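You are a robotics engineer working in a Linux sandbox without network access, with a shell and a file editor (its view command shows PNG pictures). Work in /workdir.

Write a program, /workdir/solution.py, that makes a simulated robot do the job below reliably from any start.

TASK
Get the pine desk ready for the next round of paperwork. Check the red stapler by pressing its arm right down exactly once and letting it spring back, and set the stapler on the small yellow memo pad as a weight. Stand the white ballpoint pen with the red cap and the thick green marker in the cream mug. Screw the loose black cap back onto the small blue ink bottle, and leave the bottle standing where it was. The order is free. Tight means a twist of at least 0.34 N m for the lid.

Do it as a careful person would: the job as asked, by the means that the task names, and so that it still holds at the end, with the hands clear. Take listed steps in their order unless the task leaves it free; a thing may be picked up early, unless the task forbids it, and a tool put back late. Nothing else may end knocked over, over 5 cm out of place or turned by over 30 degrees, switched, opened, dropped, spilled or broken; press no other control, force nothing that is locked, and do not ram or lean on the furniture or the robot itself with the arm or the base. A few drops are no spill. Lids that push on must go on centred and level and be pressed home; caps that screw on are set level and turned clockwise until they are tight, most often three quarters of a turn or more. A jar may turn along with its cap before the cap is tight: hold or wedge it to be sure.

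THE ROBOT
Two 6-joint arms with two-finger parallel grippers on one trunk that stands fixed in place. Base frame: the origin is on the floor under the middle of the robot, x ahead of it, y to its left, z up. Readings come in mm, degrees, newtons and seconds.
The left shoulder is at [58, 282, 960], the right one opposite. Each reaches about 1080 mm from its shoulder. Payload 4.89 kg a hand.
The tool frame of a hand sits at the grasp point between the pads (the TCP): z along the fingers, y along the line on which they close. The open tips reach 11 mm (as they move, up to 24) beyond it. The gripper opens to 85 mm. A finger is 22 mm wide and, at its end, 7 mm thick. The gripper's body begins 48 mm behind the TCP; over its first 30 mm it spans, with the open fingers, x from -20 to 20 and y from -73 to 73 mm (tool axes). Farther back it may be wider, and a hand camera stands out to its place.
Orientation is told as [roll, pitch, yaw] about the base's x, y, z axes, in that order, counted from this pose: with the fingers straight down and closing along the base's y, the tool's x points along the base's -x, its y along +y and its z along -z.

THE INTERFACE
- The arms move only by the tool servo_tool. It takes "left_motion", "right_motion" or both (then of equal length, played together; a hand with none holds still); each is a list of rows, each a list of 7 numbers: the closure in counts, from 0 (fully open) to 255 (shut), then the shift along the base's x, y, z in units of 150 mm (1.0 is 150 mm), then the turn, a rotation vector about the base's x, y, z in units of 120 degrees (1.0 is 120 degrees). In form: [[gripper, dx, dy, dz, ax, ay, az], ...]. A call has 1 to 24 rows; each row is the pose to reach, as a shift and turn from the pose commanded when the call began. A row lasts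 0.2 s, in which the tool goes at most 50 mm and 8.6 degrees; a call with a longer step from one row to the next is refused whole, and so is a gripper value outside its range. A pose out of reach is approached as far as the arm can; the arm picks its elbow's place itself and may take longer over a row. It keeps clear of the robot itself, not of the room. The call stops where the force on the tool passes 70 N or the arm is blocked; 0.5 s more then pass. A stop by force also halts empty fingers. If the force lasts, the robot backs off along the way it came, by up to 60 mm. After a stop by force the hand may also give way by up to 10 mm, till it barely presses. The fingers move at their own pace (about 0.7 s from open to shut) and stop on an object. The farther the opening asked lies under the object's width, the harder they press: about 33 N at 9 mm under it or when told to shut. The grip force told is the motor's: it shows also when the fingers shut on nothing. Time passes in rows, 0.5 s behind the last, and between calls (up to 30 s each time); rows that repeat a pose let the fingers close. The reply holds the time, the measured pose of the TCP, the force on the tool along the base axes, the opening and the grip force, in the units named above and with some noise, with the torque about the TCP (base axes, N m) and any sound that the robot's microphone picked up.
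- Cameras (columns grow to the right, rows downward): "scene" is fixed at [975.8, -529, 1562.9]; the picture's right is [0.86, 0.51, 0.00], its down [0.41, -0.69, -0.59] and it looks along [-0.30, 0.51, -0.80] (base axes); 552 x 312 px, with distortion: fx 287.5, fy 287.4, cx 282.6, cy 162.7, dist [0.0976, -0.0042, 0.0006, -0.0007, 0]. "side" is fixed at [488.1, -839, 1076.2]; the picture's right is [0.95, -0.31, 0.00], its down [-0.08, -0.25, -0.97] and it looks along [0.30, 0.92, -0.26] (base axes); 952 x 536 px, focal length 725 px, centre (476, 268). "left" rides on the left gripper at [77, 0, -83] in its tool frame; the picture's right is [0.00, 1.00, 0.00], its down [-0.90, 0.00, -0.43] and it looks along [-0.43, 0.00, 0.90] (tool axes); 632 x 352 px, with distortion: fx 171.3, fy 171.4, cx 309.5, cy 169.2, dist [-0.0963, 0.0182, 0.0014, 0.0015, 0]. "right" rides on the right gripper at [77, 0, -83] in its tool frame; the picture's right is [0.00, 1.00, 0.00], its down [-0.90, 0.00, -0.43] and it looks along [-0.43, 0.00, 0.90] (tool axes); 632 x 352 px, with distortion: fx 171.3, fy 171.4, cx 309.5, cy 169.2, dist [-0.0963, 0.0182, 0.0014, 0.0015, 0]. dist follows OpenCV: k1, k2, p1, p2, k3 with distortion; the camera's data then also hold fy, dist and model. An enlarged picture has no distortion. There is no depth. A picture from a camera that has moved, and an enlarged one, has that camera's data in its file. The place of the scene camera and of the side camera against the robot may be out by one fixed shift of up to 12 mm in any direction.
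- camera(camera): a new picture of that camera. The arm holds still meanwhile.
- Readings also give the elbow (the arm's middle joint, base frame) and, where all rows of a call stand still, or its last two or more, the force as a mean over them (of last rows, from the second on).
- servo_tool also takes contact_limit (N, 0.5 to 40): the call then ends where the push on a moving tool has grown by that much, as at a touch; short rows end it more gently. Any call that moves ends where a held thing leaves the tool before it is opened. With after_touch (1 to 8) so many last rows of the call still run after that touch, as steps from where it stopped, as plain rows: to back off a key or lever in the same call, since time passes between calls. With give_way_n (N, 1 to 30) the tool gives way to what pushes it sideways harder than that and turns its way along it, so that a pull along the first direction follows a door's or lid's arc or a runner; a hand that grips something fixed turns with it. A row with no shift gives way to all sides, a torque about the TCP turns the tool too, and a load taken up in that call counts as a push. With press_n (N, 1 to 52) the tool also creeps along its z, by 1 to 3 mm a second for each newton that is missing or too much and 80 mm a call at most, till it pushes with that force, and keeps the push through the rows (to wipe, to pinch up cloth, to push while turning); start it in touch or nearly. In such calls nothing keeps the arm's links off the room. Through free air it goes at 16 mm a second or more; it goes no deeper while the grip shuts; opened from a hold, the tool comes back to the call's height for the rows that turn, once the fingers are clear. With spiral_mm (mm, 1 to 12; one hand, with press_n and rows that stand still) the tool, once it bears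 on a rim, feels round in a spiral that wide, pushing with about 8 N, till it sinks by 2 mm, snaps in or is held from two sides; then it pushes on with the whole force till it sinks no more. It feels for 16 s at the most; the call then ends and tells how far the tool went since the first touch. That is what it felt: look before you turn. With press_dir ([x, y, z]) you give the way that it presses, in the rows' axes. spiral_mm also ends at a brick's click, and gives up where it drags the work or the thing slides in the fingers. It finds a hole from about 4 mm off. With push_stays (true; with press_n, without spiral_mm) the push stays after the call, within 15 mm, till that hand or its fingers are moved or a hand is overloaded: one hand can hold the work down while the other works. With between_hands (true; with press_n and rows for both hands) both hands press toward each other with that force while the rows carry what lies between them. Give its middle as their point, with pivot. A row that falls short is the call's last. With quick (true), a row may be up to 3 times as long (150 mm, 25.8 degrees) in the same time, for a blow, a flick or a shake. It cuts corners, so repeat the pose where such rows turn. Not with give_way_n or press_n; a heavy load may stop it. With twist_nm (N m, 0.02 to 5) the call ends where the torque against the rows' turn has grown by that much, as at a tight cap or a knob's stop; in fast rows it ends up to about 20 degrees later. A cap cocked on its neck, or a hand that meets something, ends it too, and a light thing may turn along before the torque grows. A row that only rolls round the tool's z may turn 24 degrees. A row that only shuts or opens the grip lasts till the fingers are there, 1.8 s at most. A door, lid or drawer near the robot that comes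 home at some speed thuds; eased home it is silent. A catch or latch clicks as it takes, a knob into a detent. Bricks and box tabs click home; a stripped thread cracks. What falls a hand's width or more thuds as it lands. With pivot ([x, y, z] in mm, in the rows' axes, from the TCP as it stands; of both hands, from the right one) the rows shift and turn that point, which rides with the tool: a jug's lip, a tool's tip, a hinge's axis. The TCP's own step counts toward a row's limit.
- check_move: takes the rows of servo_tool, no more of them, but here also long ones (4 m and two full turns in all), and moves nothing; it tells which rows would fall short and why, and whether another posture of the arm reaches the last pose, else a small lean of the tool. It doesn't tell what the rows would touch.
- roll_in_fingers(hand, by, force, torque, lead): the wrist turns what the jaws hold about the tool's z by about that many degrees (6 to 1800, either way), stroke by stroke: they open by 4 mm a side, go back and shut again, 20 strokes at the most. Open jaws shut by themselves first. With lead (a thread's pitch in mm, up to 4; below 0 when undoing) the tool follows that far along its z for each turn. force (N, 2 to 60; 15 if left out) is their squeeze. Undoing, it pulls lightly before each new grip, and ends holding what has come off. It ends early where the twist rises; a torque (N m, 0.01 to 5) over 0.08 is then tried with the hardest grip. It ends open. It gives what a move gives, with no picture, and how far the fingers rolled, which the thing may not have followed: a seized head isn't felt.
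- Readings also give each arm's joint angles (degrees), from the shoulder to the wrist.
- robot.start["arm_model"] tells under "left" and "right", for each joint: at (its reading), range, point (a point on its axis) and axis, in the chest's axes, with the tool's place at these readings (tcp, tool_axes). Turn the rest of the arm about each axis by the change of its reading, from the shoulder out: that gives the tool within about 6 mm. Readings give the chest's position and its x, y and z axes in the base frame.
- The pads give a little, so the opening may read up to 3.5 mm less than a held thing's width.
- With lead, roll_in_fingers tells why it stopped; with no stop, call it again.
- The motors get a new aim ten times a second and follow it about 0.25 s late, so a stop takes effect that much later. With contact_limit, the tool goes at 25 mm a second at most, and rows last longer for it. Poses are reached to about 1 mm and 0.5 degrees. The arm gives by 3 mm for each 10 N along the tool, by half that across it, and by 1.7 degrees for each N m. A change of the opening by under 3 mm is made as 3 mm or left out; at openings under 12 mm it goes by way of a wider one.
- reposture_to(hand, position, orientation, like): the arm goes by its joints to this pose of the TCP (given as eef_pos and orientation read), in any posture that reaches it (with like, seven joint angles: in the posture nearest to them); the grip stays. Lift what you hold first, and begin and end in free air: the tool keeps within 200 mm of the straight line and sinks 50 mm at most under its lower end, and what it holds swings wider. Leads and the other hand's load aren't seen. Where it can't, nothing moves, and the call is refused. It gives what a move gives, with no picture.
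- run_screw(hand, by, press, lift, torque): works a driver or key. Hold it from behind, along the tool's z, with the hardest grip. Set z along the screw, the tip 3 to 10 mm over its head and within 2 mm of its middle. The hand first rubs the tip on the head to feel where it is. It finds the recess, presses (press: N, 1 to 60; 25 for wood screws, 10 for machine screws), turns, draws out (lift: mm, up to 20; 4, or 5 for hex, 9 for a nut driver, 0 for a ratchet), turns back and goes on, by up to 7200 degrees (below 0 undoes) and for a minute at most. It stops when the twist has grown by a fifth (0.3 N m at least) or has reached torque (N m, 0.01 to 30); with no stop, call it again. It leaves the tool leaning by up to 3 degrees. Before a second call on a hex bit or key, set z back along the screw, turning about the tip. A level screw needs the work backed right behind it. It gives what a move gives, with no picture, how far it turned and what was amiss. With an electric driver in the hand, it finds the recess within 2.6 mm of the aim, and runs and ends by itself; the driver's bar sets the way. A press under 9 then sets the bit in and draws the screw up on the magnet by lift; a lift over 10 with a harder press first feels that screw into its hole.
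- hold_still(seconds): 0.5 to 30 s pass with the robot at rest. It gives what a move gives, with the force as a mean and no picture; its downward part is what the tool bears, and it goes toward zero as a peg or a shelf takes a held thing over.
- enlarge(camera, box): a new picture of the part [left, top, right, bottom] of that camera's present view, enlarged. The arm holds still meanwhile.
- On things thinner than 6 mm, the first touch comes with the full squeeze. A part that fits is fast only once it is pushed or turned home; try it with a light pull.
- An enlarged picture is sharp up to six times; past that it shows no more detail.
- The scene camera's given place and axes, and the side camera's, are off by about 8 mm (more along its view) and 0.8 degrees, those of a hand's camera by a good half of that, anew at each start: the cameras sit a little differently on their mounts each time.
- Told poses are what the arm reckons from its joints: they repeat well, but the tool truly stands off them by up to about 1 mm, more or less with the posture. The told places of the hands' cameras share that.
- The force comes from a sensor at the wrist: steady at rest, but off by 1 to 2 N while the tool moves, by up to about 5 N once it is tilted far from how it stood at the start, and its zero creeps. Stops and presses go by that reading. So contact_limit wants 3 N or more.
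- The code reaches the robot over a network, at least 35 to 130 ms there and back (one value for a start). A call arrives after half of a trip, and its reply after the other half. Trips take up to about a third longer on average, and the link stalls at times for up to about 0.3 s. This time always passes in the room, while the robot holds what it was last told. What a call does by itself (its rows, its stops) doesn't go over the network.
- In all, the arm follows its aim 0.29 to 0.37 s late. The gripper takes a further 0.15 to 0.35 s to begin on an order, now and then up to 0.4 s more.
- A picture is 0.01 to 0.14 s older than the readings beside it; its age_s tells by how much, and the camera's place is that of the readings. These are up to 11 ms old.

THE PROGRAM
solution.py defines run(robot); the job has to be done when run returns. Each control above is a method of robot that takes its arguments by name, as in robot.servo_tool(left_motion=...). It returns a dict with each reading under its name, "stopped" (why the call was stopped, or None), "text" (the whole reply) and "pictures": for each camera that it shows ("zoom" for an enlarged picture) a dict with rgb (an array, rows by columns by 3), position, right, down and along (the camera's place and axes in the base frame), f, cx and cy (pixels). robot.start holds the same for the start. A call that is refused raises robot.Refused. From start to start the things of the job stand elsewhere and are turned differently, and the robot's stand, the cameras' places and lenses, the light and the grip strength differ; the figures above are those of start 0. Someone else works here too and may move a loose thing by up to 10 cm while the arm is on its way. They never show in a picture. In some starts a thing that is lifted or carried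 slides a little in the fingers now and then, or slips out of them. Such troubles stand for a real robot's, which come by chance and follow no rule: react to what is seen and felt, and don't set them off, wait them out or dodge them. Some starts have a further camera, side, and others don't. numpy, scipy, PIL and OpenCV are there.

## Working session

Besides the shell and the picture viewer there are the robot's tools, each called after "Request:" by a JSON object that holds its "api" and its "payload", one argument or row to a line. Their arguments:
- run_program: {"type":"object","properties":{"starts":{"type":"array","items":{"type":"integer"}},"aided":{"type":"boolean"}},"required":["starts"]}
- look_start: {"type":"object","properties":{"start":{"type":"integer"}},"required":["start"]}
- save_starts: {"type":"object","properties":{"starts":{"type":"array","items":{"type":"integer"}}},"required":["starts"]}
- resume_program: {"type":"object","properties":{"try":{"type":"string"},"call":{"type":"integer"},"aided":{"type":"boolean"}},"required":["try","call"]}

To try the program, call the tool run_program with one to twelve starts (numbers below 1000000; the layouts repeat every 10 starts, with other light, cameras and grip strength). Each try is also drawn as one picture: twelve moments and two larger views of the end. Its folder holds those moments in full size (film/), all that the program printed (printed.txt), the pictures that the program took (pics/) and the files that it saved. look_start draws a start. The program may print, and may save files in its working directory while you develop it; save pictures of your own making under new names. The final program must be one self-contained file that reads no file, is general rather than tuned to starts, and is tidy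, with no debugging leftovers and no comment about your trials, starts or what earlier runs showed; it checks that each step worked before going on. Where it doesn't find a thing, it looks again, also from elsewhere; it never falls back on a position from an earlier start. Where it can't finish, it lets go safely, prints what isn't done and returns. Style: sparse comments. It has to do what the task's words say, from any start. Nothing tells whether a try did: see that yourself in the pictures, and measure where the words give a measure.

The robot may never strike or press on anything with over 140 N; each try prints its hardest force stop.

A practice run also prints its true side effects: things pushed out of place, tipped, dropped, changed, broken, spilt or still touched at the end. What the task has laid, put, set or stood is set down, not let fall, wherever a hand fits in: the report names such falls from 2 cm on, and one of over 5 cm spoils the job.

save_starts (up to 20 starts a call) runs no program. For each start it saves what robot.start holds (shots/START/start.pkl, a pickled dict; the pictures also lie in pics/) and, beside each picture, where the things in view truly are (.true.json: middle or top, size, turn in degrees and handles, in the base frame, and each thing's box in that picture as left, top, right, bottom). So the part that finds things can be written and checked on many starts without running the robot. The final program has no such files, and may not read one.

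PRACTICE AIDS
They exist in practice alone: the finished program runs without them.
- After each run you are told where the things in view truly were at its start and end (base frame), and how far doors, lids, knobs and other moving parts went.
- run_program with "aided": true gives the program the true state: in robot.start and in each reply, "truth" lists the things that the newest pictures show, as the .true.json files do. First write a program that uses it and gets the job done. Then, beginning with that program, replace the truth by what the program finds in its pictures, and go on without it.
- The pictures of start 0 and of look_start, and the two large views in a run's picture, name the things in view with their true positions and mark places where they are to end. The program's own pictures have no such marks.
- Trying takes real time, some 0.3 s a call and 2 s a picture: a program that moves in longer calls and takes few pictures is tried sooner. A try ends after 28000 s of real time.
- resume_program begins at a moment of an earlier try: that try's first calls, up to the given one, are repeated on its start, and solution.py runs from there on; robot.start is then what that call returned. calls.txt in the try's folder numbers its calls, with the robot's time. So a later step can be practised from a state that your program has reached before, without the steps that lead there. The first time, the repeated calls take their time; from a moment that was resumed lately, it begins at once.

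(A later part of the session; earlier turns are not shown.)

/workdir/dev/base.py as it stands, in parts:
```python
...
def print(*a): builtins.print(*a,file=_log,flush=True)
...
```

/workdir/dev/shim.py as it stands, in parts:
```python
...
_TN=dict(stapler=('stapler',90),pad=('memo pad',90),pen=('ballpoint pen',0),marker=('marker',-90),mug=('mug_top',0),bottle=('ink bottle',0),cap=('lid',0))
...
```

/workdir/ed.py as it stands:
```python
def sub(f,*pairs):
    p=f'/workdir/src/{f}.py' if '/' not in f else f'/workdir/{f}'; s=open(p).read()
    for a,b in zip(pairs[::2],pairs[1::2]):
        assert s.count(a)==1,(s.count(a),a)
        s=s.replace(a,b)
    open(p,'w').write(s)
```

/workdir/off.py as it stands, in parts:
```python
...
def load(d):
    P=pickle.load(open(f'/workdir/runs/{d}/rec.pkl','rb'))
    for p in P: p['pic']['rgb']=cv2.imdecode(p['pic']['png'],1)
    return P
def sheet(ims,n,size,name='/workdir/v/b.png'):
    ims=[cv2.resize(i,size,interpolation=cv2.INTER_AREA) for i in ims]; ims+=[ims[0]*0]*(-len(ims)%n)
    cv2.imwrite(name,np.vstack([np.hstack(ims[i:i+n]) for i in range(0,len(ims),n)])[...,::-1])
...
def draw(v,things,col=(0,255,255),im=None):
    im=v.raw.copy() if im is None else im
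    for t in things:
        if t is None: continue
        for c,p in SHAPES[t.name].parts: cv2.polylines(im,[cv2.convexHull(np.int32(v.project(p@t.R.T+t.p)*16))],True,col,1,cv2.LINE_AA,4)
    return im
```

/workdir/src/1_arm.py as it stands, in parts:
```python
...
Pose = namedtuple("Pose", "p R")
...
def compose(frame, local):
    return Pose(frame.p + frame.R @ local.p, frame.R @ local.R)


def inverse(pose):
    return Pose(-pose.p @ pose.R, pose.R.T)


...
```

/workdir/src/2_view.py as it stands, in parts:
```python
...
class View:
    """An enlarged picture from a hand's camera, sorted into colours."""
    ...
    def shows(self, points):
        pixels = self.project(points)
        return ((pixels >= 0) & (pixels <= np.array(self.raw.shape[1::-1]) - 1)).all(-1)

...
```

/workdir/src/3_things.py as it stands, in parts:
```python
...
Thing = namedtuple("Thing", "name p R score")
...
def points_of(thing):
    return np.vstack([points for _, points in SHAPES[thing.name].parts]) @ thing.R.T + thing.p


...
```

```bash
cd /workdir && cat src/6_job.py; cat dev/shim.py dev/wrap.py dev/extra.py; cat mk ev lg; cat ed.py
```

```text
TIGHT, TIGHT_ENOUGH = 0.5, 0.41
CAP_SEAT = 48.0
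STROKE, TIGHTENING_STROKE = 110.0, 60.0


def any_turn(place):
    return [(0, Pose(place, turn(UP, yaw))) for yaw in range(0, 360, 30)]


def arc(pose, centre, angle):
    return [swung(pose, centre, part) for part in np.linspace(0, angle, int(abs(angle) / 7.5) + 2)]


def standing(view, name, mug):
    """The pen or marker as it leans in the mug, found from above as a stripe from the floor over the rim; or None."""
    top, foot, reach = np.array(list(itertools.product(range(0, 360, 4), range(100, 261, 10), (31, 24, 16, 8)))).T
    low = mug.p + MUG_FLOOR * UP + reach[:, None] * np.array([heading(yaw) for yaw in top + foot])
    axes = mug.p + MUG_HEIGHT * UP + (MUG_BORE - WIDTHS[name] / 2) * np.array([heading(yaw) for yaw in top]) - low
    axes /= np.linalg.norm(axes, axis=1, keepdims=True)
    sides = np.cross(view.eye - low, axes)
    sides /= np.linalg.norm(sides, axis=1, keepdims=True)
    line = low + np.linspace(20, PEN_LENGTH - 12, 16)[:, None, None] * axes

    def colour(offset):
        return view.flatten(np.log(view.rgb + 8), line + offset * sides)

    inner, outer = WIDTHS[name] / 5, WIDTHS[name] / 2 + 2.5
    contrast = np.minimum(*(np.linalg.norm(colour(way * inner) - colour(way * outer), axis=2) for way in (1, -1)))
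    fitting = view.masks["green"] if name == "marker" else view.masks["pen"]
    scores = (np.minimum(contrast / 0.15, 1) * view.flatten(fitting, line)).mean(0)
    lengths = np.linalg.norm(view.project(line[-1]) - view.project(line[0]), axis=1)
    best = np.argmax((scores - 0.5) * lengths)
    side = unit(np.cross(UP, axes[best]))
    R = np.column_stack([axes[best], side, np.cross(axes[best], side)])
    leaning = Thing(name, low[best] + R @ [PEN_LENGTH / 2, 0, -WIDTHS[name] / 2], R, scores[best])
    return leaning if leaning.score > STAND else None

STAND = 0.75


class Job(Hands):
    """The steps of the job. Each may be run again after it failed."""

    def __init__(self, robot):
        super().__init__(robot)
        self.loose = set(SHAPES)
        self.bottle_home = None
        self.pressed = False

    def find(self, name):
        if name not in self.desk.things:
            self.survey(self.loose)
        if name not in self.desk.things:
            raise Failed(f"the {name} is nowhere to be seen")
        return self.desk.things[name]

    def overhead(self, thing):
        """An arm and a pose of it from which its camera looks down on the thing."""
        arm = min(self.arms, key=lambda arm: apart(arm.base, thing.p))
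        R = attitude(bearing(thing.p - arm.base))
        return arm, arm.drawn_in(Pose(thing.p + 285 * UP - R @ CAMERA, R))

    def move_bottle(self, place):
        bottle = self.find("bottle")
        if apart(bottle.p, place) > 5:
            arm = self.pick(bottle, any_turn(place))
            self.set_down(arm, self.landing(arm, any_turn(place)))

    def station(self, toll, yaws, cost):
        """Have the bottle stand where cost(place, yaw) is low, moving it if that is worth the toll; returns the yaw."""
        bottle = self.find("bottle")
        options = [(0.2 * abs(yaw), bottle.p, yaw) for yaw in yaws]
        for spot in self.desk.spots():
            if self.desk.crowding(spheres_of("bottle", Pose(spot, bottle.R))[None], "bottle") == 0:
                options += [(toll + 0.2 * (apart(spot, bottle.p) + abs(yaw)), spot, yaw) for yaw in yaws]
        place, yaw = cheapest(options, cost, "work on the bottle")
        self.move_bottle(place)
        return yaw

    def start_cap(self):
        """Set the cap on the neck and run it down the thread with one hand."""
        if self.bottle_home is None:
            self.bottle_home = self.find("bottle").p

        def stroke_cost(arm, grip, place, yaw):
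            start = compose(Pose(place + CAP_SEAT * UP, turn(UP, yaw)), grip)
            poses = [raised(start, 20), *arc(start, place, -STROKE)[::3]]
            return self.strain(arm, poses, 50.0, "bottle", "cap") + 0.1 * abs(arm.roll(poses[4]))

        upright, yaws = pinch("cap", 6 * UP, 0, 0, 1.5), range(-180, 180, 20)
        self.station(1000, yaws, lambda *at: min(stroke_cost(arm, upright, *at) for arm in self.arms))
        arm = self.pick(self.find("cap"), any_turn(self.find("bottle").p + CAP_SEAT * UP))
        grip = arm.load.grip

        def plan(bottle):
            yaw, = cheapest([(0, yaw) for yaw in yaws], lambda yaw: stroke_cost(arm, grip, bottle.p, yaw), "turn the cap")
            return arm, compose(Pose(bottle.p + CAP_SEAT * UP, turn(UP, yaw)), grip)

        self.seat_cap(*self.aim(self.find("bottle"), 20, plan))
        self.run_down(arm)

    def seat_cap(self, arm, pose):
        self.travel(arm, raised(pose, 20))
        around = [radius * heading(yaw) for radius, step in ((0, 360), (2.0, 60), (4.0, 30)) for yaw in range(0, 360, step)]
        for shift in around:
            trial = Pose(pose.p + shift, pose.R)
            arm.settle(raised(trial, 8))
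            touched = arm.feel(raised(trial, -4), step=2.0)
            log('seat', shift, touched, arm.measured.p - pose.p, arm.force, _tr('lid'), _tr('ink bottle'))
            if touched and arm.measured.p[2] < pose.p[2] + 2.2:
                return
        raise Failed("the cap did not go onto the neck")

    def run_down(self, arm):
        start, sunk = arm.pose, 0.0
        centre = compose(start, inverse(arm.load.grip)).p
        self.desk.things["bottle"] = self.find("bottle")._replace(p=np.r_[centre[:2], self.desk.z])
        arm.load = None
        self.loose.discard("cap")
        for press in (5, 5, 8, 8, 11):
            poses = arc(raised(start, -press), centre, -STROKE)
            arm.move(poses[0])
            before = arm.measured.p[2]
            arm.move(*poses)
            sunk += before - arm.measured.p[2]
            log('stroke', sunk, arm.force, arm.moment * 100, _tr('lid'), _tr('ink bottle'))
            arm.move(raised(arm.pose, press - 2))
            self.let_go(arm)
            if sunk > 1.8:
                break
            arm.move(start)
            self.shut_on(arm, "cap")
        self.let_go(arm)
        arm.move(arm.drawn_in(raised(arm.pose, 25)))

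    def tighten_cap(self):
        """Hold the bottle with the right hand and tighten the cap with the left, the two leaning apart."""
        def poses(place, yaw):
            frame = Pose(place, turn(UP, yaw))
            return compose(frame, pinch("bottle", 11.5 * UP, 80, 45, 4)), compose(frame, pinch("cap", 49 * UP, -70, 35, 41))

        def cost(place, yaw):
            hold, twist = poses(place, yaw)
            return (self.strain(self.right, [hold, raised(hold, 70)], 64.0, "bottle")
                    + self.strain(self.left, [raised(twist, 35), *arc(twist, place, -TIGHTENING_STROKE)[::3]], 52.0, "bottle"))

        yaw = self.station(60, range(-45, 46, 15), cost)
        self.right.opening = 64.0
        self.straddle(*self.aim(self.find("bottle"), 70, lambda bottle: (self.right, poses(bottle.p, yaw)[0])), 70, 64.0)
        self.shut_on(self.right, "bottle")
        bottle = self.find("bottle")
        self.right.load = Load(bottle, compose(inverse(bottle), self.right.pose), np.empty((0, 4)))
        self.straddle(self.left, poses(bottle.p, yaw)[1], 35, 44.0)
        self.wring(self.left, bottle.p)
        log('wrung', _tr('lid'), _tr('ink bottle'))
        for arm in self.arms:
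            self.let_go(arm)
            arm.move(Pose(arm.pose.p - 70 * arm.pose.R[:, 2], arm.pose.R), step=25.0)

    def wring(self, arm, centre):
        def twist(arm=arm):
            return arm.moment[2] + np.cross(arm.measured.p - centre, arm.force)[2] / 1000

        start, most = arm.pose, 0.0
        for _ in range(12):
            arm.move(start, start)
            zero, turned = twist(), 0.0
            self.shut_on(arm, "cap")
            while most < TIGHT and turned < TIGHTENING_STROKE:
                turned = min(turned + np.clip((TIGHT - most) / 0.045, 3, 10), TIGHTENING_STROKE)
                arm.move(*[swung(start, centre, -turned)] * 2)
                felt = twist() - zero
                most = max(most, felt)
                log('wring', turned, felt, zero, arm.force, _tr('lid'), _tr('ink bottle'))
            if most >= TIGHT_ENOUGH:
                return
            arm.jaws(44.0)
        raise Failed("the cap does not get tight")

    def return_bottle(self):
        if self.bottle_home is None:
            return
        self.move_bottle(self.bottle_home)
        bottle = self.find("bottle")
        arm, pose = self.overhead(bottle)
        if apart(self.inspect(arm, bottle, pose).p, self.bottle_home) > 8:
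            raise Failed("the bottle is not back in its place")

    def press_stapler(self):
        """Push the arm down in one go, step by step, until it gives no more."""
        def plan(stapler):
            options = [(abs(tilt) + 0.3 * apart(stapler.p, arm.base), arm,
                        compose(stapler, Pose([-42, 0, 56] - tip_reach(0) * R[:, 2], R)))
                       for arm in self.arms for yaw in (0, 180) for tilt in (0, -8, 8, -16, 16) for R in [attitude(yaw, tilt)]]
            return cheapest(options, lambda arm, pose: 0.1 * abs(arm.roll(pose))
                            + self.strain(arm, [raised(pose, 20), raised(pose, -12)], 0.0, "stapler"), "press the stapler")

        if self.pressed:
            return
        arm, top = self.aim(self.find("stapler"), 20, plan)
        forward = -self.find("stapler").R[:, 0]
        arm.opening = 0.0
        self.travel(arm, raised(top, 20))
        arm.move(raised(top, 5))
        rest, travel = arm.force[2], -5.0
        while not self.pressed and travel < 20 and arm.force[2] - rest < 56:
            depth = top.p[2] - arm.pose.p[2] + 3.5
            arm.move(Pose(top.p - depth * UP + 0.3 * max(travel, 0) * forward, top.R))
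            gave = top.p[2] - arm.measured.p[2] - travel
            travel += gave
            self.pressed = travel > 7 and gave < 0.5
            log('press', travel, arm.force, _tr('stapler arm'))
        arm.move(raised(top, 20), step=10.0)
        if not self.pressed:
            raise Failed("the stapler's arm did not come to its stop")

    def weigh_pad(self):
        def targets(pad):
            return [(40 * abs(heading(yaw)[0]), compose(pad, Pose(PAD_HEIGHT * UP, turn(UP, yaw)))) for yaw in range(0, 360, 30)]

        places = targets(self.find("pad"))
        arm = self.pick(self.find("stapler"), places)
        self.set_down(*self.aim(self.find("pad"), 14, lambda pad: (arm, self.landing(arm, targets(pad)))))
        stapler = self.find("stapler")
        if apart(self.inspect(arm, stapler, arm.pose).p, self.find("pad").p) > 15:
            raise Failed("the stapler is not on the pad")
        self.loose -= {"stapler", "pad"}

    def stand_in_mug(self, name):
        self.find("mug")
        arm = self.pick(self.find(name))
        grip = arm.load.grip
        outward = -np.sign(grip.p[0]) * heading(0)
        tip = (outward * PEN_LENGTH / 2 + WIDTHS[name] / 2 * UP - grip.p) @ grip.R
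        tilt = np.degrees(np.arccos(outward @ grip.R[:, 2])) - LEAN

        def way_in(low):
            high = Pose(low.p + 108 * UP + 16 * heading(bearing(low.R[:, 2])), low.R)
            return [high, *arm.path(high, low, 28.0)]

        def plan(mug):
            options = [(abs(side) + 0.1 * abs(yaw), Pose(mug.p + turn(UP, yaw) @ [-16, side, MUG_FLOOR] - R @ tip, R))
                       for yaw in range(-90, 91, 15) for side in (0, -9, 9, -17, 17) for R in [attitude(yaw, tilt)]]
            return arm, cheapest(options, lambda low: self.strain(arm, way_in(low), arm.width + 20, "mug"), "reach the mug")[0]

        _, low = self.aim(self.find("mug"), 108, plan)
        self.travel(arm, way_in(low)[0])
        touched = arm.feel(low, 3.0, 5.0)
        log('insert', touched, arm.measured.p - low.p, arm.force, _tr(_TN[name][0]))
        if touched and arm.pose.p[2] > low.p[2] + 20:
            raise Failed(f"the {name} did not go into the mug")
        self.let_go(arm)
        arm.move(Pose(arm.pose.p - 50 * low.R[:, 2], low.R), step=20.0)
        mug = self.find("mug")
        arm, pose = self.overhead(mug)
        leaning = standing(self.view_of(arm, mug, pose), name, mug)
        log('standing', leaning and (leaning.p, leaning.R[:, 0] * 100, leaning.score), _tr(_TN[name][0]))
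        if not leaning:
            raise Failed(f"the {name} is not in the mug")
        self.desk.note(leaning)
        self.loose.discard(name)

    def recover(self):
        """Put back what is held and lift both hands clear."""
        for arm in self.arms:
            arm.jaws(arm.opening)
            if arm.load and arm.width > 4:
                self.set_down(arm, compose(arm.load.origin, arm.load.grip))
            else:
                if arm.load:
                    self.desk.lose(arm.load.origin.name)
                self.let_go(arm)
                arm.follow(arm.path(arm.pose, arm.drawn_in(raised(arm.pose, 60)), 20.0))
            self.park(arm)

    def attempt(self, step, tries=4):
        for _ in range(tries):
            try:
                step()
                return True
            except Failed as why:
                print(why)
                log('FAILED', why)
                self.recover()
        return False


def run(robot):
    job = Job(robot)
    if not job.attempt(job.get_bearings):
        print("Not done: nothing, as the desk was not found")
        return
    done = {
        "the cap is not screwed tight": job.attempt(job.start_cap) and job.attempt(job.tighten_cap),
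        "the ink bottle is not in its place": job.attempt(job.return_bottle),
        "the stapler is not checked": job.attempt(job.press_stapler),
        "the stapler is not on the memo pad": job.attempt(job.weigh_pad),
        "the marker is not in the mug": job.attempt(lambda: job.stand_in_mug("marker")),
        "the pen is not in the mug": job.attempt(lambda: job.stand_in_mug("pen")),
    }
    for arm in job.arms:
        job.park(arm)
    print("\n".join(f"Not done: {lack}" for lack, ok in done.items() if not ok) or "The desk is ready.")

# ---- development shim
import pickle as _pk, builtins as _b, time as _t
_log=open('log.txt','w'); _REC=[]; _S={'truth':{}, 'n':0, 'clock':0}
np.set_printoptions(precision=1,suppress=True,linewidth=200)
def log(*a): _b.print(f"[{_S['n']} {_S['clock']:.0f}]",*[round(float(x),2) if isinstance(x,(float,np.floating)) else x for x in a],file=_log,flush=True)
class _Spy:
    def __init__(s,r):
        s._r=r; s.start=r.start; s.Refused=r.Refused; s._see(r.start)
    def _see(s,r):
        _S['clock']=r.get('clock',_S['clock'])
        for t in r.get('truth') or []:
            k=t['name']+('_top' if 'top' in t else ''); old=_S['truth'].get(k); _S['truth'][k]=t
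            held=[a for a in _S.get('arms',()) if a.load and _TN[a.load.origin.name][0]==k]
            if held and held[0].side+'_eef_pos' in r:
                a=copy.copy(held[0]); a.read(r); rel=(t['centre']-a.measured.p)@a.measured.R
                if _S.get('load') is not a.load.origin: _S['load']=a.load.origin; _S['rel']=rel
                if np.linalg.norm(rel-_S['rel'])>1.8: log('EVENT slide',k,rel-_S['rel'],'tilt',t['tilt'],'z',t['foot_top_z'],'w',a.width,'down',-a.measured.R[2]); _S['rel']=rel
            elif old and 'centre' in t and 'yaw' in t and apart(t['centre'],old['centre'])>8 and not held and not(k=='lid' and t['centre'][2]>780) and not(k in('marker','ballpoint pen') and min(t['centre'][2],old['centre'][2])>790):
                log('EVENT moved',k,old['centre'],np.subtract(t['centre'],old['centre']),'yaw',t['yaw']-old['yaw'],'tilt',t['tilt'],'last seen',_S.get(('seen',k)))
            _S['seen',k]=_S['n']
        _S['clock']=r.get('clock',_S['clock'])
        if 'left_finger_force' in r: _S['ff']=(r['left_finger_force'],r['right_finger_force'])
    def __getattr__(s,n):
        f=getattr(s._r,n)
        def g(**k):
            r=f(**k); _S['n']+=1; s._see(r)
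            ex=[l for l in r['text'].split('\n') if not l.startswith(('left_','right_','chest','clock')) and 'joints allow' not in l and 'as much as was asked' not in l]
            if ex and n not in('camera','enlarge'): log('  !',n,[e[:200] for e in ex])
            return r
        return g
def _keep(pic,side,pose,tag):
    d=dict(pic); d['png']=cv2.imencode('.png',d.pop('rgb'))[1]
    _REC.append(dict(pic=d,side=side,pose=tuple(pose),tag=tag,truth=dict(_S['truth']),n=_S['n']))
def _dump(): _pk.dump(_REC,open('rec.pkl','wb'))
_TN=dict(stapler=('stapler',90),pad=('memo pad',90),pen=('ballpoint pen',0),marker=('marker',-90),mug=('mug_top',0),bottle=('ink bottle',0),cap=('lid',0))
def _true(n):
    t=_S['truth'][_TN[n][0]]; z=_S['truth']['memo pad']['foot_top_z'][0]
    return Thing(n,np.array([*(t.get('centre') or t['top'])[:2],z],float),turn(UP,t['yaw']+_TN[n][1]),1)
def _tr(n):
    t=_S['truth'].get(n,{}); return {k:t[k] for k in('centre','yaw','tilt','foot_top_z','now') if k in t}

_run=run
def _wrap(cls,n,post):
    f=getattr(cls,n)
    def g(*a,**k):
        t=_t.process_time(); r=f(*a,**k); post(r,_t.process_time()-t,*a); return r
    setattr(cls,n,g)
def _err(t):
    if not _S['truth'] or _TN[t.name][0] not in _S['truth']: return (t.name,t.p,round(t.score,2))
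    u=_true(t.name); return f"{t.name} {t.p-u.p} {wrap(bearing(t.R[:,0])-bearing(u.R[:,0]))*(SHAPES[t.name].turns>1):.0f} s{t.score:.2f}"
def _ps(q): 
    z=q.R[:,2]; return f"{np.int64(np.round(q.p))} y{bearing(q.R[:,1])-90:.0f} t{np.degrees(np.arcsin(-q.R[2,0])):.0f}"
_wrap(Hands,'inspect',lambda r,t,s,arm,*a:log('inspect',arm.side[0],_ps(arm.pose),_err(r),f'cpu{t:.1f}'))
_wrap(Hands,'take_stock',lambda r,t,s,*a:log('stock',[_err(x) for x in s.desk.things.values()],f'cpu{t:.1f}'))
_wrap(Hands,'touch_desk',lambda r,t,s,arm:log('touch',arm.pose.p,r,'vision',s.desk.z,_tr('memo pad').get('foot_top_z')))
_wrap(Hands,'get_bearings',lambda r,t,s:log('mounts',[c.mount for c in s.cameras.values()],f'cpu{t:.1f}'))
_wrap(Hands,'shut_on',lambda r,t,s,arm,n:log('shut',n,arm.side[0],_ps(arm.pose),arm.width,arm.force,_S.get('ff')))
_wrap(Hands,'route',lambda r,t,s,arm,g:(len(r)>1 and arm.load or t>1.5) and log('route',arm.side[0],_ps(arm.pose),[_ps(q) for q in r],f'cpu{t:.1f}'))
_wrap(Hands,'set_down',lambda r,t,s,arm,p:log('set down',_ps(p)))
def _shot(r,t,s,*a):
    _REC.append(dict(pic=dict(png=cv2.imencode('.png',r.raw)[1],f=r.f,cx=r.centre[0]+.5,cy=r.centre[1]+.5,position=r.told.p,right=r.told.R[:,0],down=r.told.R[:,1],along=r.told.R[:,2]),side=s.side,tag='close' if a else 'survey',truth=dict(_S['truth']),n=_S['n'],mount=s.mount,gain=s.gain))
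_wrap(Camera,'shoot',_shot)
def run(robot):
    try: _run(_Spy(robot))
    finally:
        _dump()
        if _S['truth']: log('END',*[f"\n  {n} {_tr(n)}" for n in('lid','ink bottle','stapler','memo pad','marker','ballpoint pen','mug')])
_wrap(Hands,'__init__',lambda r,t,s,*a:_S.update(arms=s.arms,job=s))
def _extra(arm,tag):
    _S['job'].cameras[arm].shoot((-1.4,-0.99),(1.4,0.58)); _REC[-1].update(tag=tag,pose=tuple(arm.measured),width=arm.width,load=arm.load and (arm.load.origin.name,tuple(arm.load.grip)),things={n:tuple(t) for n,t in _S['job'].desk.things.items()})
_feel=Arm.feel
def _f(s,*a,**k):
    if not _S['job'].surveys: return _feel(s,*a,**k)
    if s.load: _extra(s,'high')
    r=_feel(s,*a,**k); _extra(s,'low'); return r
Arm.feel=_f
#!/bin/bash
cd /workdir; cat src/*.py dev/shim.py dev/wrap.py $@ > solution.py; python3 -m py_compile solution.py
#!/bin/bash
for d in $(ls -dtr /workdir/runs/$1*); do echo "== $(basename $d)"; grep -E "${2:-EVENT|FAILED|!}" $d/log.txt | sed -E "s/'//g; s/\.0\b//g; s/ +/ /g; s/foot_top_z/z/g; s/centre/c/g" | cut -c1-${3:-260}; done
#!/bin/bash
d=$(ls -d /workdir/runs/* | tail -${1:-1} | head -1); echo $d
grep -v "'position'" $d/log.txt | sed -E "s/\"(left|right) joints allow[^\"]*\"//; s/'//g; s/\.0\b//g; s/ +/ /g; s/foot_top_z/z/g; s/centre/c/g" | cut -c1-330; tail -5 $d/printed.txt
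def sub(f,*pairs):
    p=f'/workdir/src/{f}.py' if '/' not in f else f'/workdir/{f}'; s=open(p).read()
    for a,b in zip(pairs[::2],pairs[1::2]):
        assert s.count(a)==1,(s.count(a),a)
        s=s.replace(a,b)
    open(p,'w').write(s)
```

```bash
cd /workdir && python3 - <<'E'
from ed import sub
sub('dev/shim.py',"            held=[a for a in","            if k not in [v[0] for v in _TN.values()]: continue\n            held=[a for a in",
"if np.linalg.norm(rel-_S['rel'])>1.8:","if np.linalg.norm(rel-_S['rel'])>1.8 and a.opening==0:")
E
cat off.py; cat t6.py; grep -v -E "letter|notebook" runs/013_start9/log.txt | sed -E "s/'//g; s/\.0\b//g; s/ +/ /g; s/foot_top_z/z/g; s/centre/c/g" | cut -c1-240 | awk -F'[][ ]' '$2>135 && $2<205' | head -50
```

```text
import glob,pickle,sys,time
for f in sorted(glob.glob('/workdir/src/*.py')): exec(compile(open(f).read(),f,'exec'))
np.set_printoptions(precision=2,suppress=True,linewidth=200)
def load(d):
    P=pickle.load(open(f'/workdir/runs/{d}/rec.pkl','rb'))
    for p in P: p['pic']['rgb']=cv2.imdecode(p['pic']['png'],1)
    return P
def sheet(ims,n,size,name='/workdir/v/b.png'):
    ims=[cv2.resize(i,size,interpolation=cv2.INTER_AREA) for i in ims]; ims+=[ims[0]*0]*(-len(ims)%n)
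    cv2.imwrite(name,np.vstack([np.hstack(ims[i:i+n]) for i in range(0,len(ims),n)])[...,::-1])
TN=dict(stapler=('stapler',90),pad=('memo pad',90),pen=('ballpoint pen',0),marker=('marker',-90),mug=('mug_top',0),bottle=('ink bottle',0),cap=('lid',0))
def true(T,n):
    t=T[TN[n][0]]; z=T['memo pad']['foot_top_z'][0]
    return Thing(n,np.array([*(t.get('centre') or t['top'])[:2],z],float),turn(UP,t['yaw']+TN[n][1]),1)
def draw(v,things,col=(0,255,255),im=None):
    im=v.raw.copy() if im is None else im
    for t in things:
        if t is None: continue
        for c,p in SHAPES[t.name].parts: cv2.polylines(im,[cv2.convexHull(np.int32(v.project(p@t.R.T+t.p)*16))],True,col,1,cv2.LINE_AA,4)
    return im
from off import *
ims=[]
for a in sys.argv[1:]:
    d,_,ns=a.partition(':'); ns=[int(x) for x in ns.split(',') if x]
    for p in load(d):
        if p['n'] in ns or not ns and p['tag']=='close':
            v=View(p['pic'],p['mount'],p['gain']); im=v.raw.copy()
            cv2.putText(im,d[9:]+':'+str(p['n']),(5,30),0,1,(0,255,255),2); ims.append(im)
n=3 if len(ims)<10 else 5
sheet(ims,n,(480,267) if n==3 else (300,167))
[136 221] press 3.1 [-4.7 1.9 16.9] {c: [871, 24, 791], now: 1.9}
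[137 222] press 4.4 [-5.9 2.6 20.9] {c: [871, 24, 790], now: 2.7}
[138 224] press 5.7 [-8.5 3.2 25. ] {c: [871, 24, 789], now: 3.5}
[139 225] press 7 [-9.4 3.6 28.1] {c: [871, 24, 789], now: 4.2}
[140 226] press 8.2 [-10.2 4.5 32.4] {c: [871, 24, 788], now: 5.1}
[141 227] press 9.6 [-11.5 4.7 36.2] {c: [871, 24, 787], now: 6}
[142 228] press 10.9 [-13.3 5.5 40.4] {c: [870, 24, 786], now: 6.9}
[143 229] press 11.5 [-14.5 6.4 45. ] {c: [870, 24, 785], now: 7.3}
[144 230] press 11.6 [-16.2 7.3 51.1] {c: [871, 24, 785], now: 7.3}
[147 234] inspect l [891 24 914] y-3 t16 stapler [-0.3 -0.1 0.4] 1 s0.98 cpu0.2
[151 242] shut stapler l [872 24 782] y-2 t16 40 [ 1.5 0.6 -1.1] (31.6, 0)
[152 244] ! servo_tool [stopped in row 3 (left hand): the held thing left the tool; the commanded pose is now the measured one]
[152 244] FAILED the left arm was stopped: stopped in row 3 (left hand): the held thing left the tool; the commanded pose is now the measured one
[159 249] set down [871 24 782] y-2 t16
[166 261] inspect l [914 84 934] y-2 t8 stapler [-0.1 6.8 21.2] -1 s0.86 cpu0.2
[170 269] FAILED the fingers did not close on the stapler
[180 284] inspect l [914 90 934] y-4 t8 stapler [-0.2 6.5 21.2] -1 s0.86 cpu0.2
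[184 292] FAILED the fingers did not close on the stapler
[194 307] inspect l [915 97 934] y-5 t8 stapler [-0.5 6.4 21.2] -1 s0.85 cpu0.2
[196 312] EVENT moved stapler [879, 37, 773] [-74. 32. 0.] yaw 1 tilt 0 last seen 195
[198 314] FAILED the fingers did not close on the stapler
```

```bash
cd /workdir && sed -n 148,172p runs/013_start9/calls.txt | cut -c1-260; echo; grep -v -E "letter|notebook" runs/013_start2/log.txt | sed -E "s/'//g; s/\.0\b//g; s/ +/ /g; s/foot_top_z/z/g; s/centre/c/g" | cut -c1-200 | grep -E "EVENT|FAILED|inspect|!" | head -30; ls runs/013_start9
```

```text
148 236.0 s servo_tool
149 239.8 s servo_tool
150 239.8 s enlarge
151 242.1 s servo_tool
152 243.5 s servo_tool
153 244.4 s servo_tool
154 245.6 s servo_tool
155 245.7 s enlarge
156 246.6 s servo_tool
157 246.7 s enlarge
158 248.1 s servo_tool
159 249.4 s servo_tool
160 252.8 s servo_tool
161 253.8 s servo_tool
162 255.1 s servo_tool
163 256.5 s servo_tool
164 257.8 s servo_tool
165 261.4 s servo_tool
166 261.5 s enlarge
167 263.2 s servo_tool
168 266.9 s servo_tool
169 267.0 s enlarge
170 268.6 s servo_tool
171 269.6 s servo_tool
172 270.9 s servo_tool

[27 60] inspect l [830 114 827] y0 t-0 cap [ 0.8 -0. 0.9] 0 s0.89 cpu0.1
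[34 72] inspect l [916 424 837] y80 t-0 bottle [ 0.1 -0.1 0.9] 0 s0.95 cpu0.3
[60 111] inspect l [920 385 874] y0 t-0 bottle [0.1 0.4 0.9] 0 s0.95 cpu0.1
[74 136] inspect r [810 303 872] y65 t45 bottle [0.3 2.1 0.9] 0 s0.97 cpu0.1
[97 179] inspect l [837 318 874] y0 t-0 bottle [-0. -0.2 0.9] 0 s0.95 cpu0.1
[110 196] inspect l [924 383 965] y-2 t-0 bottle [-1.9 0.9 18.9] 0 s0.84 cpu0.1
[113 204] inspect r [929 -40 905] y0 t15 stapler [2.3 0.1 0.9] -1 s0.97 cpu0.2
[115 207] EVENT moved stapler [911, -22, 761] [ 50. -32. 0.] yaw -3 tilt 0 last seen 114
[116 208] EVENT moved stapler [961, -54, 761] [ 9. -7. 0.] yaw -1 tilt 0 last seen 115
[124 219] FAILED the staplers arm did not come to its stop
[134 235] inspect r [908 -79 944] y-4 t8 stapler [ 1.7 -0.3 0.9] -0 s0.92 cpu0.2
[136 237] inspect r [ 964 -115 904] y-7 t16 stapler [ 3.5 -0. 0.9] -0 s0.93 cpu0.2
[152 259] FAILED found no way to take the stapler
[160 272] FAILED found no way to take the stapler
[168 282] FAILED found no way to take the stapler
[176 292] FAILED found no way to take the stapler
[186 306] inspect r [ 849 -630 862] y0 t15 marker [0.8 1.3 0.9] -0 s0.95 cpu0.2
[192 319] EVENT slide marker [-1.3 0.4 5.2] tilt 74 z [853, 989] w 14.5 down [0.8 0. 0.6]
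[193 319] inspect r [ 733 -141 980] y0 t53 mug [ 3.1 -0.6 0.9] -5 s0.90 cpu0.3
[198 329] EVENT slide marker [ 9.4 -1.4 -4.1] tilt 74 z [750, 878] w 29.2 down [0.8 0. 0.6]
[203 336] inspect r [799 -29 857] y86 t-15 pen [0.5 2.8 0.9] -1 s0.86 cpu0.2
[210 347] inspect r [ 733 -144 982] y0 t53 mug [ 0.6 -1. 0.9] -2 s0.80 cpu0.3
[215 357] EVENT slide ballpoint pen [-1.8 -2.5 3.7] tilt 154 z [751, 880] w 25.2 down [0.8 0. 0.6]
calls.txt
film
film.png
log.txt
pics
printed.txt
rec.pkl
solution.py
```

```bash
cd /workdir && for s in 3 4 5 6 7 8; do echo == $s; grep -v -E "letter|notebook" runs/013_start$s/log.txt | sed -E "s/'//g; s/\.0\b//g; s/ +/ /g; s/foot_top_z/z/g; s/centre/c/g" | cut -c1-170 | grep -E "EVENT|FAILED|!" | head -12; done
```

```text
== 3
[129 219] EVENT slide marker [ 2.2 0.2 -0.4] tilt 68 z [872, 1005] w 16.4 down [0.8 0. 0.6]
[135 229] EVENT slide marker [4.5 2.4 1.5] tilt 57 z [766, 891] w 31.1 down [0.8 0. 0.6]
[152 256] EVENT slide ballpoint pen [-0.4 -2.9 4.2] tilt 154 z [766, 894] w 25.9 down [0.8 0. 0.6]
== 4
[157 258] EVENT slide marker [0.3 1.4 2.6] tilt 73 z [857, 993] w 14.8 down [ 0.8 -0. 0.6]
[180 294] EVENT slide ballpoint pen [ 4.9 -10.5 2.5] tilt 146 z [755, 877] w 25.2 down [0.8 0. 0.6]
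== 5
[128 221] EVENT slide marker [ 4.2 -2.4 3.3] tilt 58 z [750, 875] w 31.2 down [ 0.6 -0. 0.8]
[145 248] EVENT slide ballpoint pen [ 1.3 -0.9 4.9] tilt 150 z [750, 875] w 25.3 down [0.8 0. 0.6]
== 6
[154 244] EVENT slide stapler [-0.4 -0.1 1.8] tilt 4 z [781, 824] w 40 down [0.3 0. 1. ]
[176 279] EVENT slide marker [ 6.9 1.6 -1.1] tilt 57 z [766, 890] w 31.2 down [0.8 0. 0.6]
[193 305] EVENT slide ballpoint pen [-1.2 3.1 4.8] tilt 153 z [766, 894] w 25.2 down [0.8 0. 0.6]
== 7
[164 255] EVENT moved marker [750, -602, 752] [90. -8. 0.] yaw 0 tilt 0 last seen 163
[167 259] FAILED the fingers did not close on the marker
[191 300] EVENT slide marker [5.7 2.2 0.7] tilt 57 z [752, 876] w 31.2 down [ 0.8 -0. 0.6]
[208 327] EVENT slide ballpoint pen [-1. -2.5 4.1] tilt 154 z [752, 880] w 25.2 down [0.8 0. 0.6]
== 8
[158 260] EVENT slide marker [ 3.8 -2.4 2.6] tilt 57 z [750, 874] w 31.3 down [ 0.8 -0. 0.6]
[175 287] EVENT slide ballpoint pen [ 1.3 -3.3 3.5] tilt 148 z [750, 873] w 25.2 down [0.8 0. 0.6]
```

```bash
cd /workdir && python3 t6.py 013_start9:147,150,155,157,166,169
```

```text
(no output)
```

View /workdir/v/b.png

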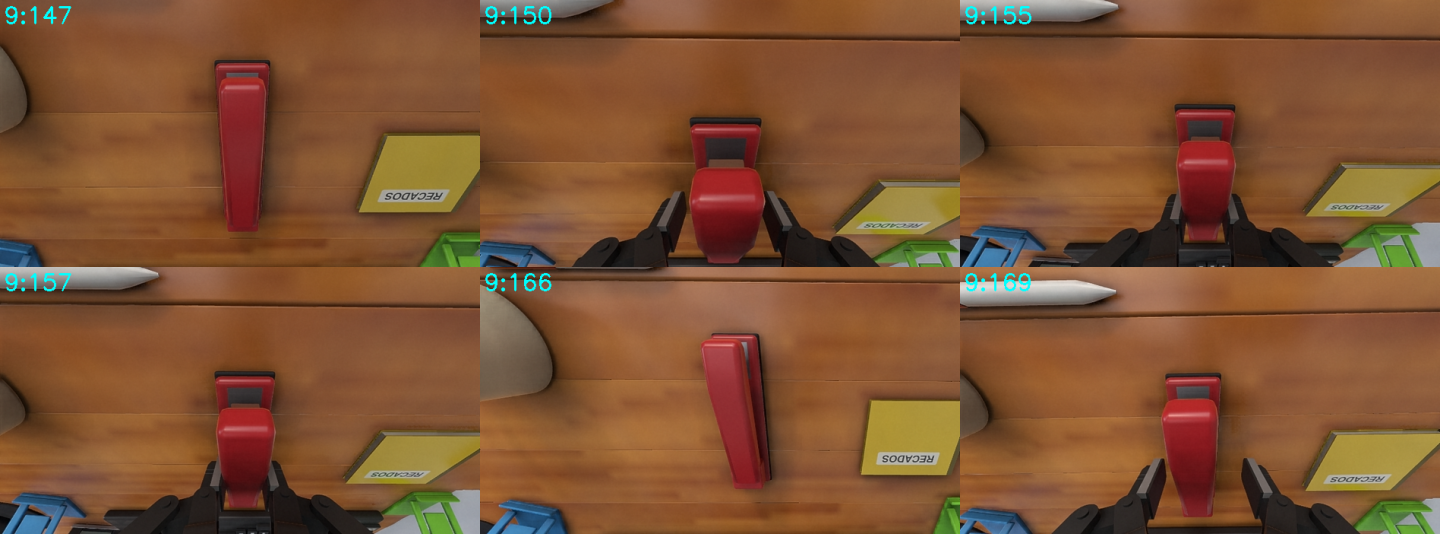

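```bash
cd /workdir && cat > t8.py <<'E'
from off import *
ims=[]
for p in load(sys.argv[1]):
    if p['tag'] in('high','low'):
        v=View(p['pic'],p['mount'],p['gain']); th=[Thing(*t) for t in p['things'].values()]
        im=draw(v,[t for t in th if v.shows(points_of(t)).mean()>0.3])
        if p['load']:
            q=compose(Pose(*p['pose']),inverse(Pose(*p['load'][1]))); draw(v,[Thing(p['load'][0],*q,1)],(255,255,0),im)
        cv2.putText(im,p['tag']+str(p['n']),(5,30),0,1,(0,255,255),2); ims.append(im)
print(len(ims),ims[0].shape)
sheet(ims,4,(480,267))
E
python3 t8.py 013_start4
```

```text
22 (351, 632, 3)
```

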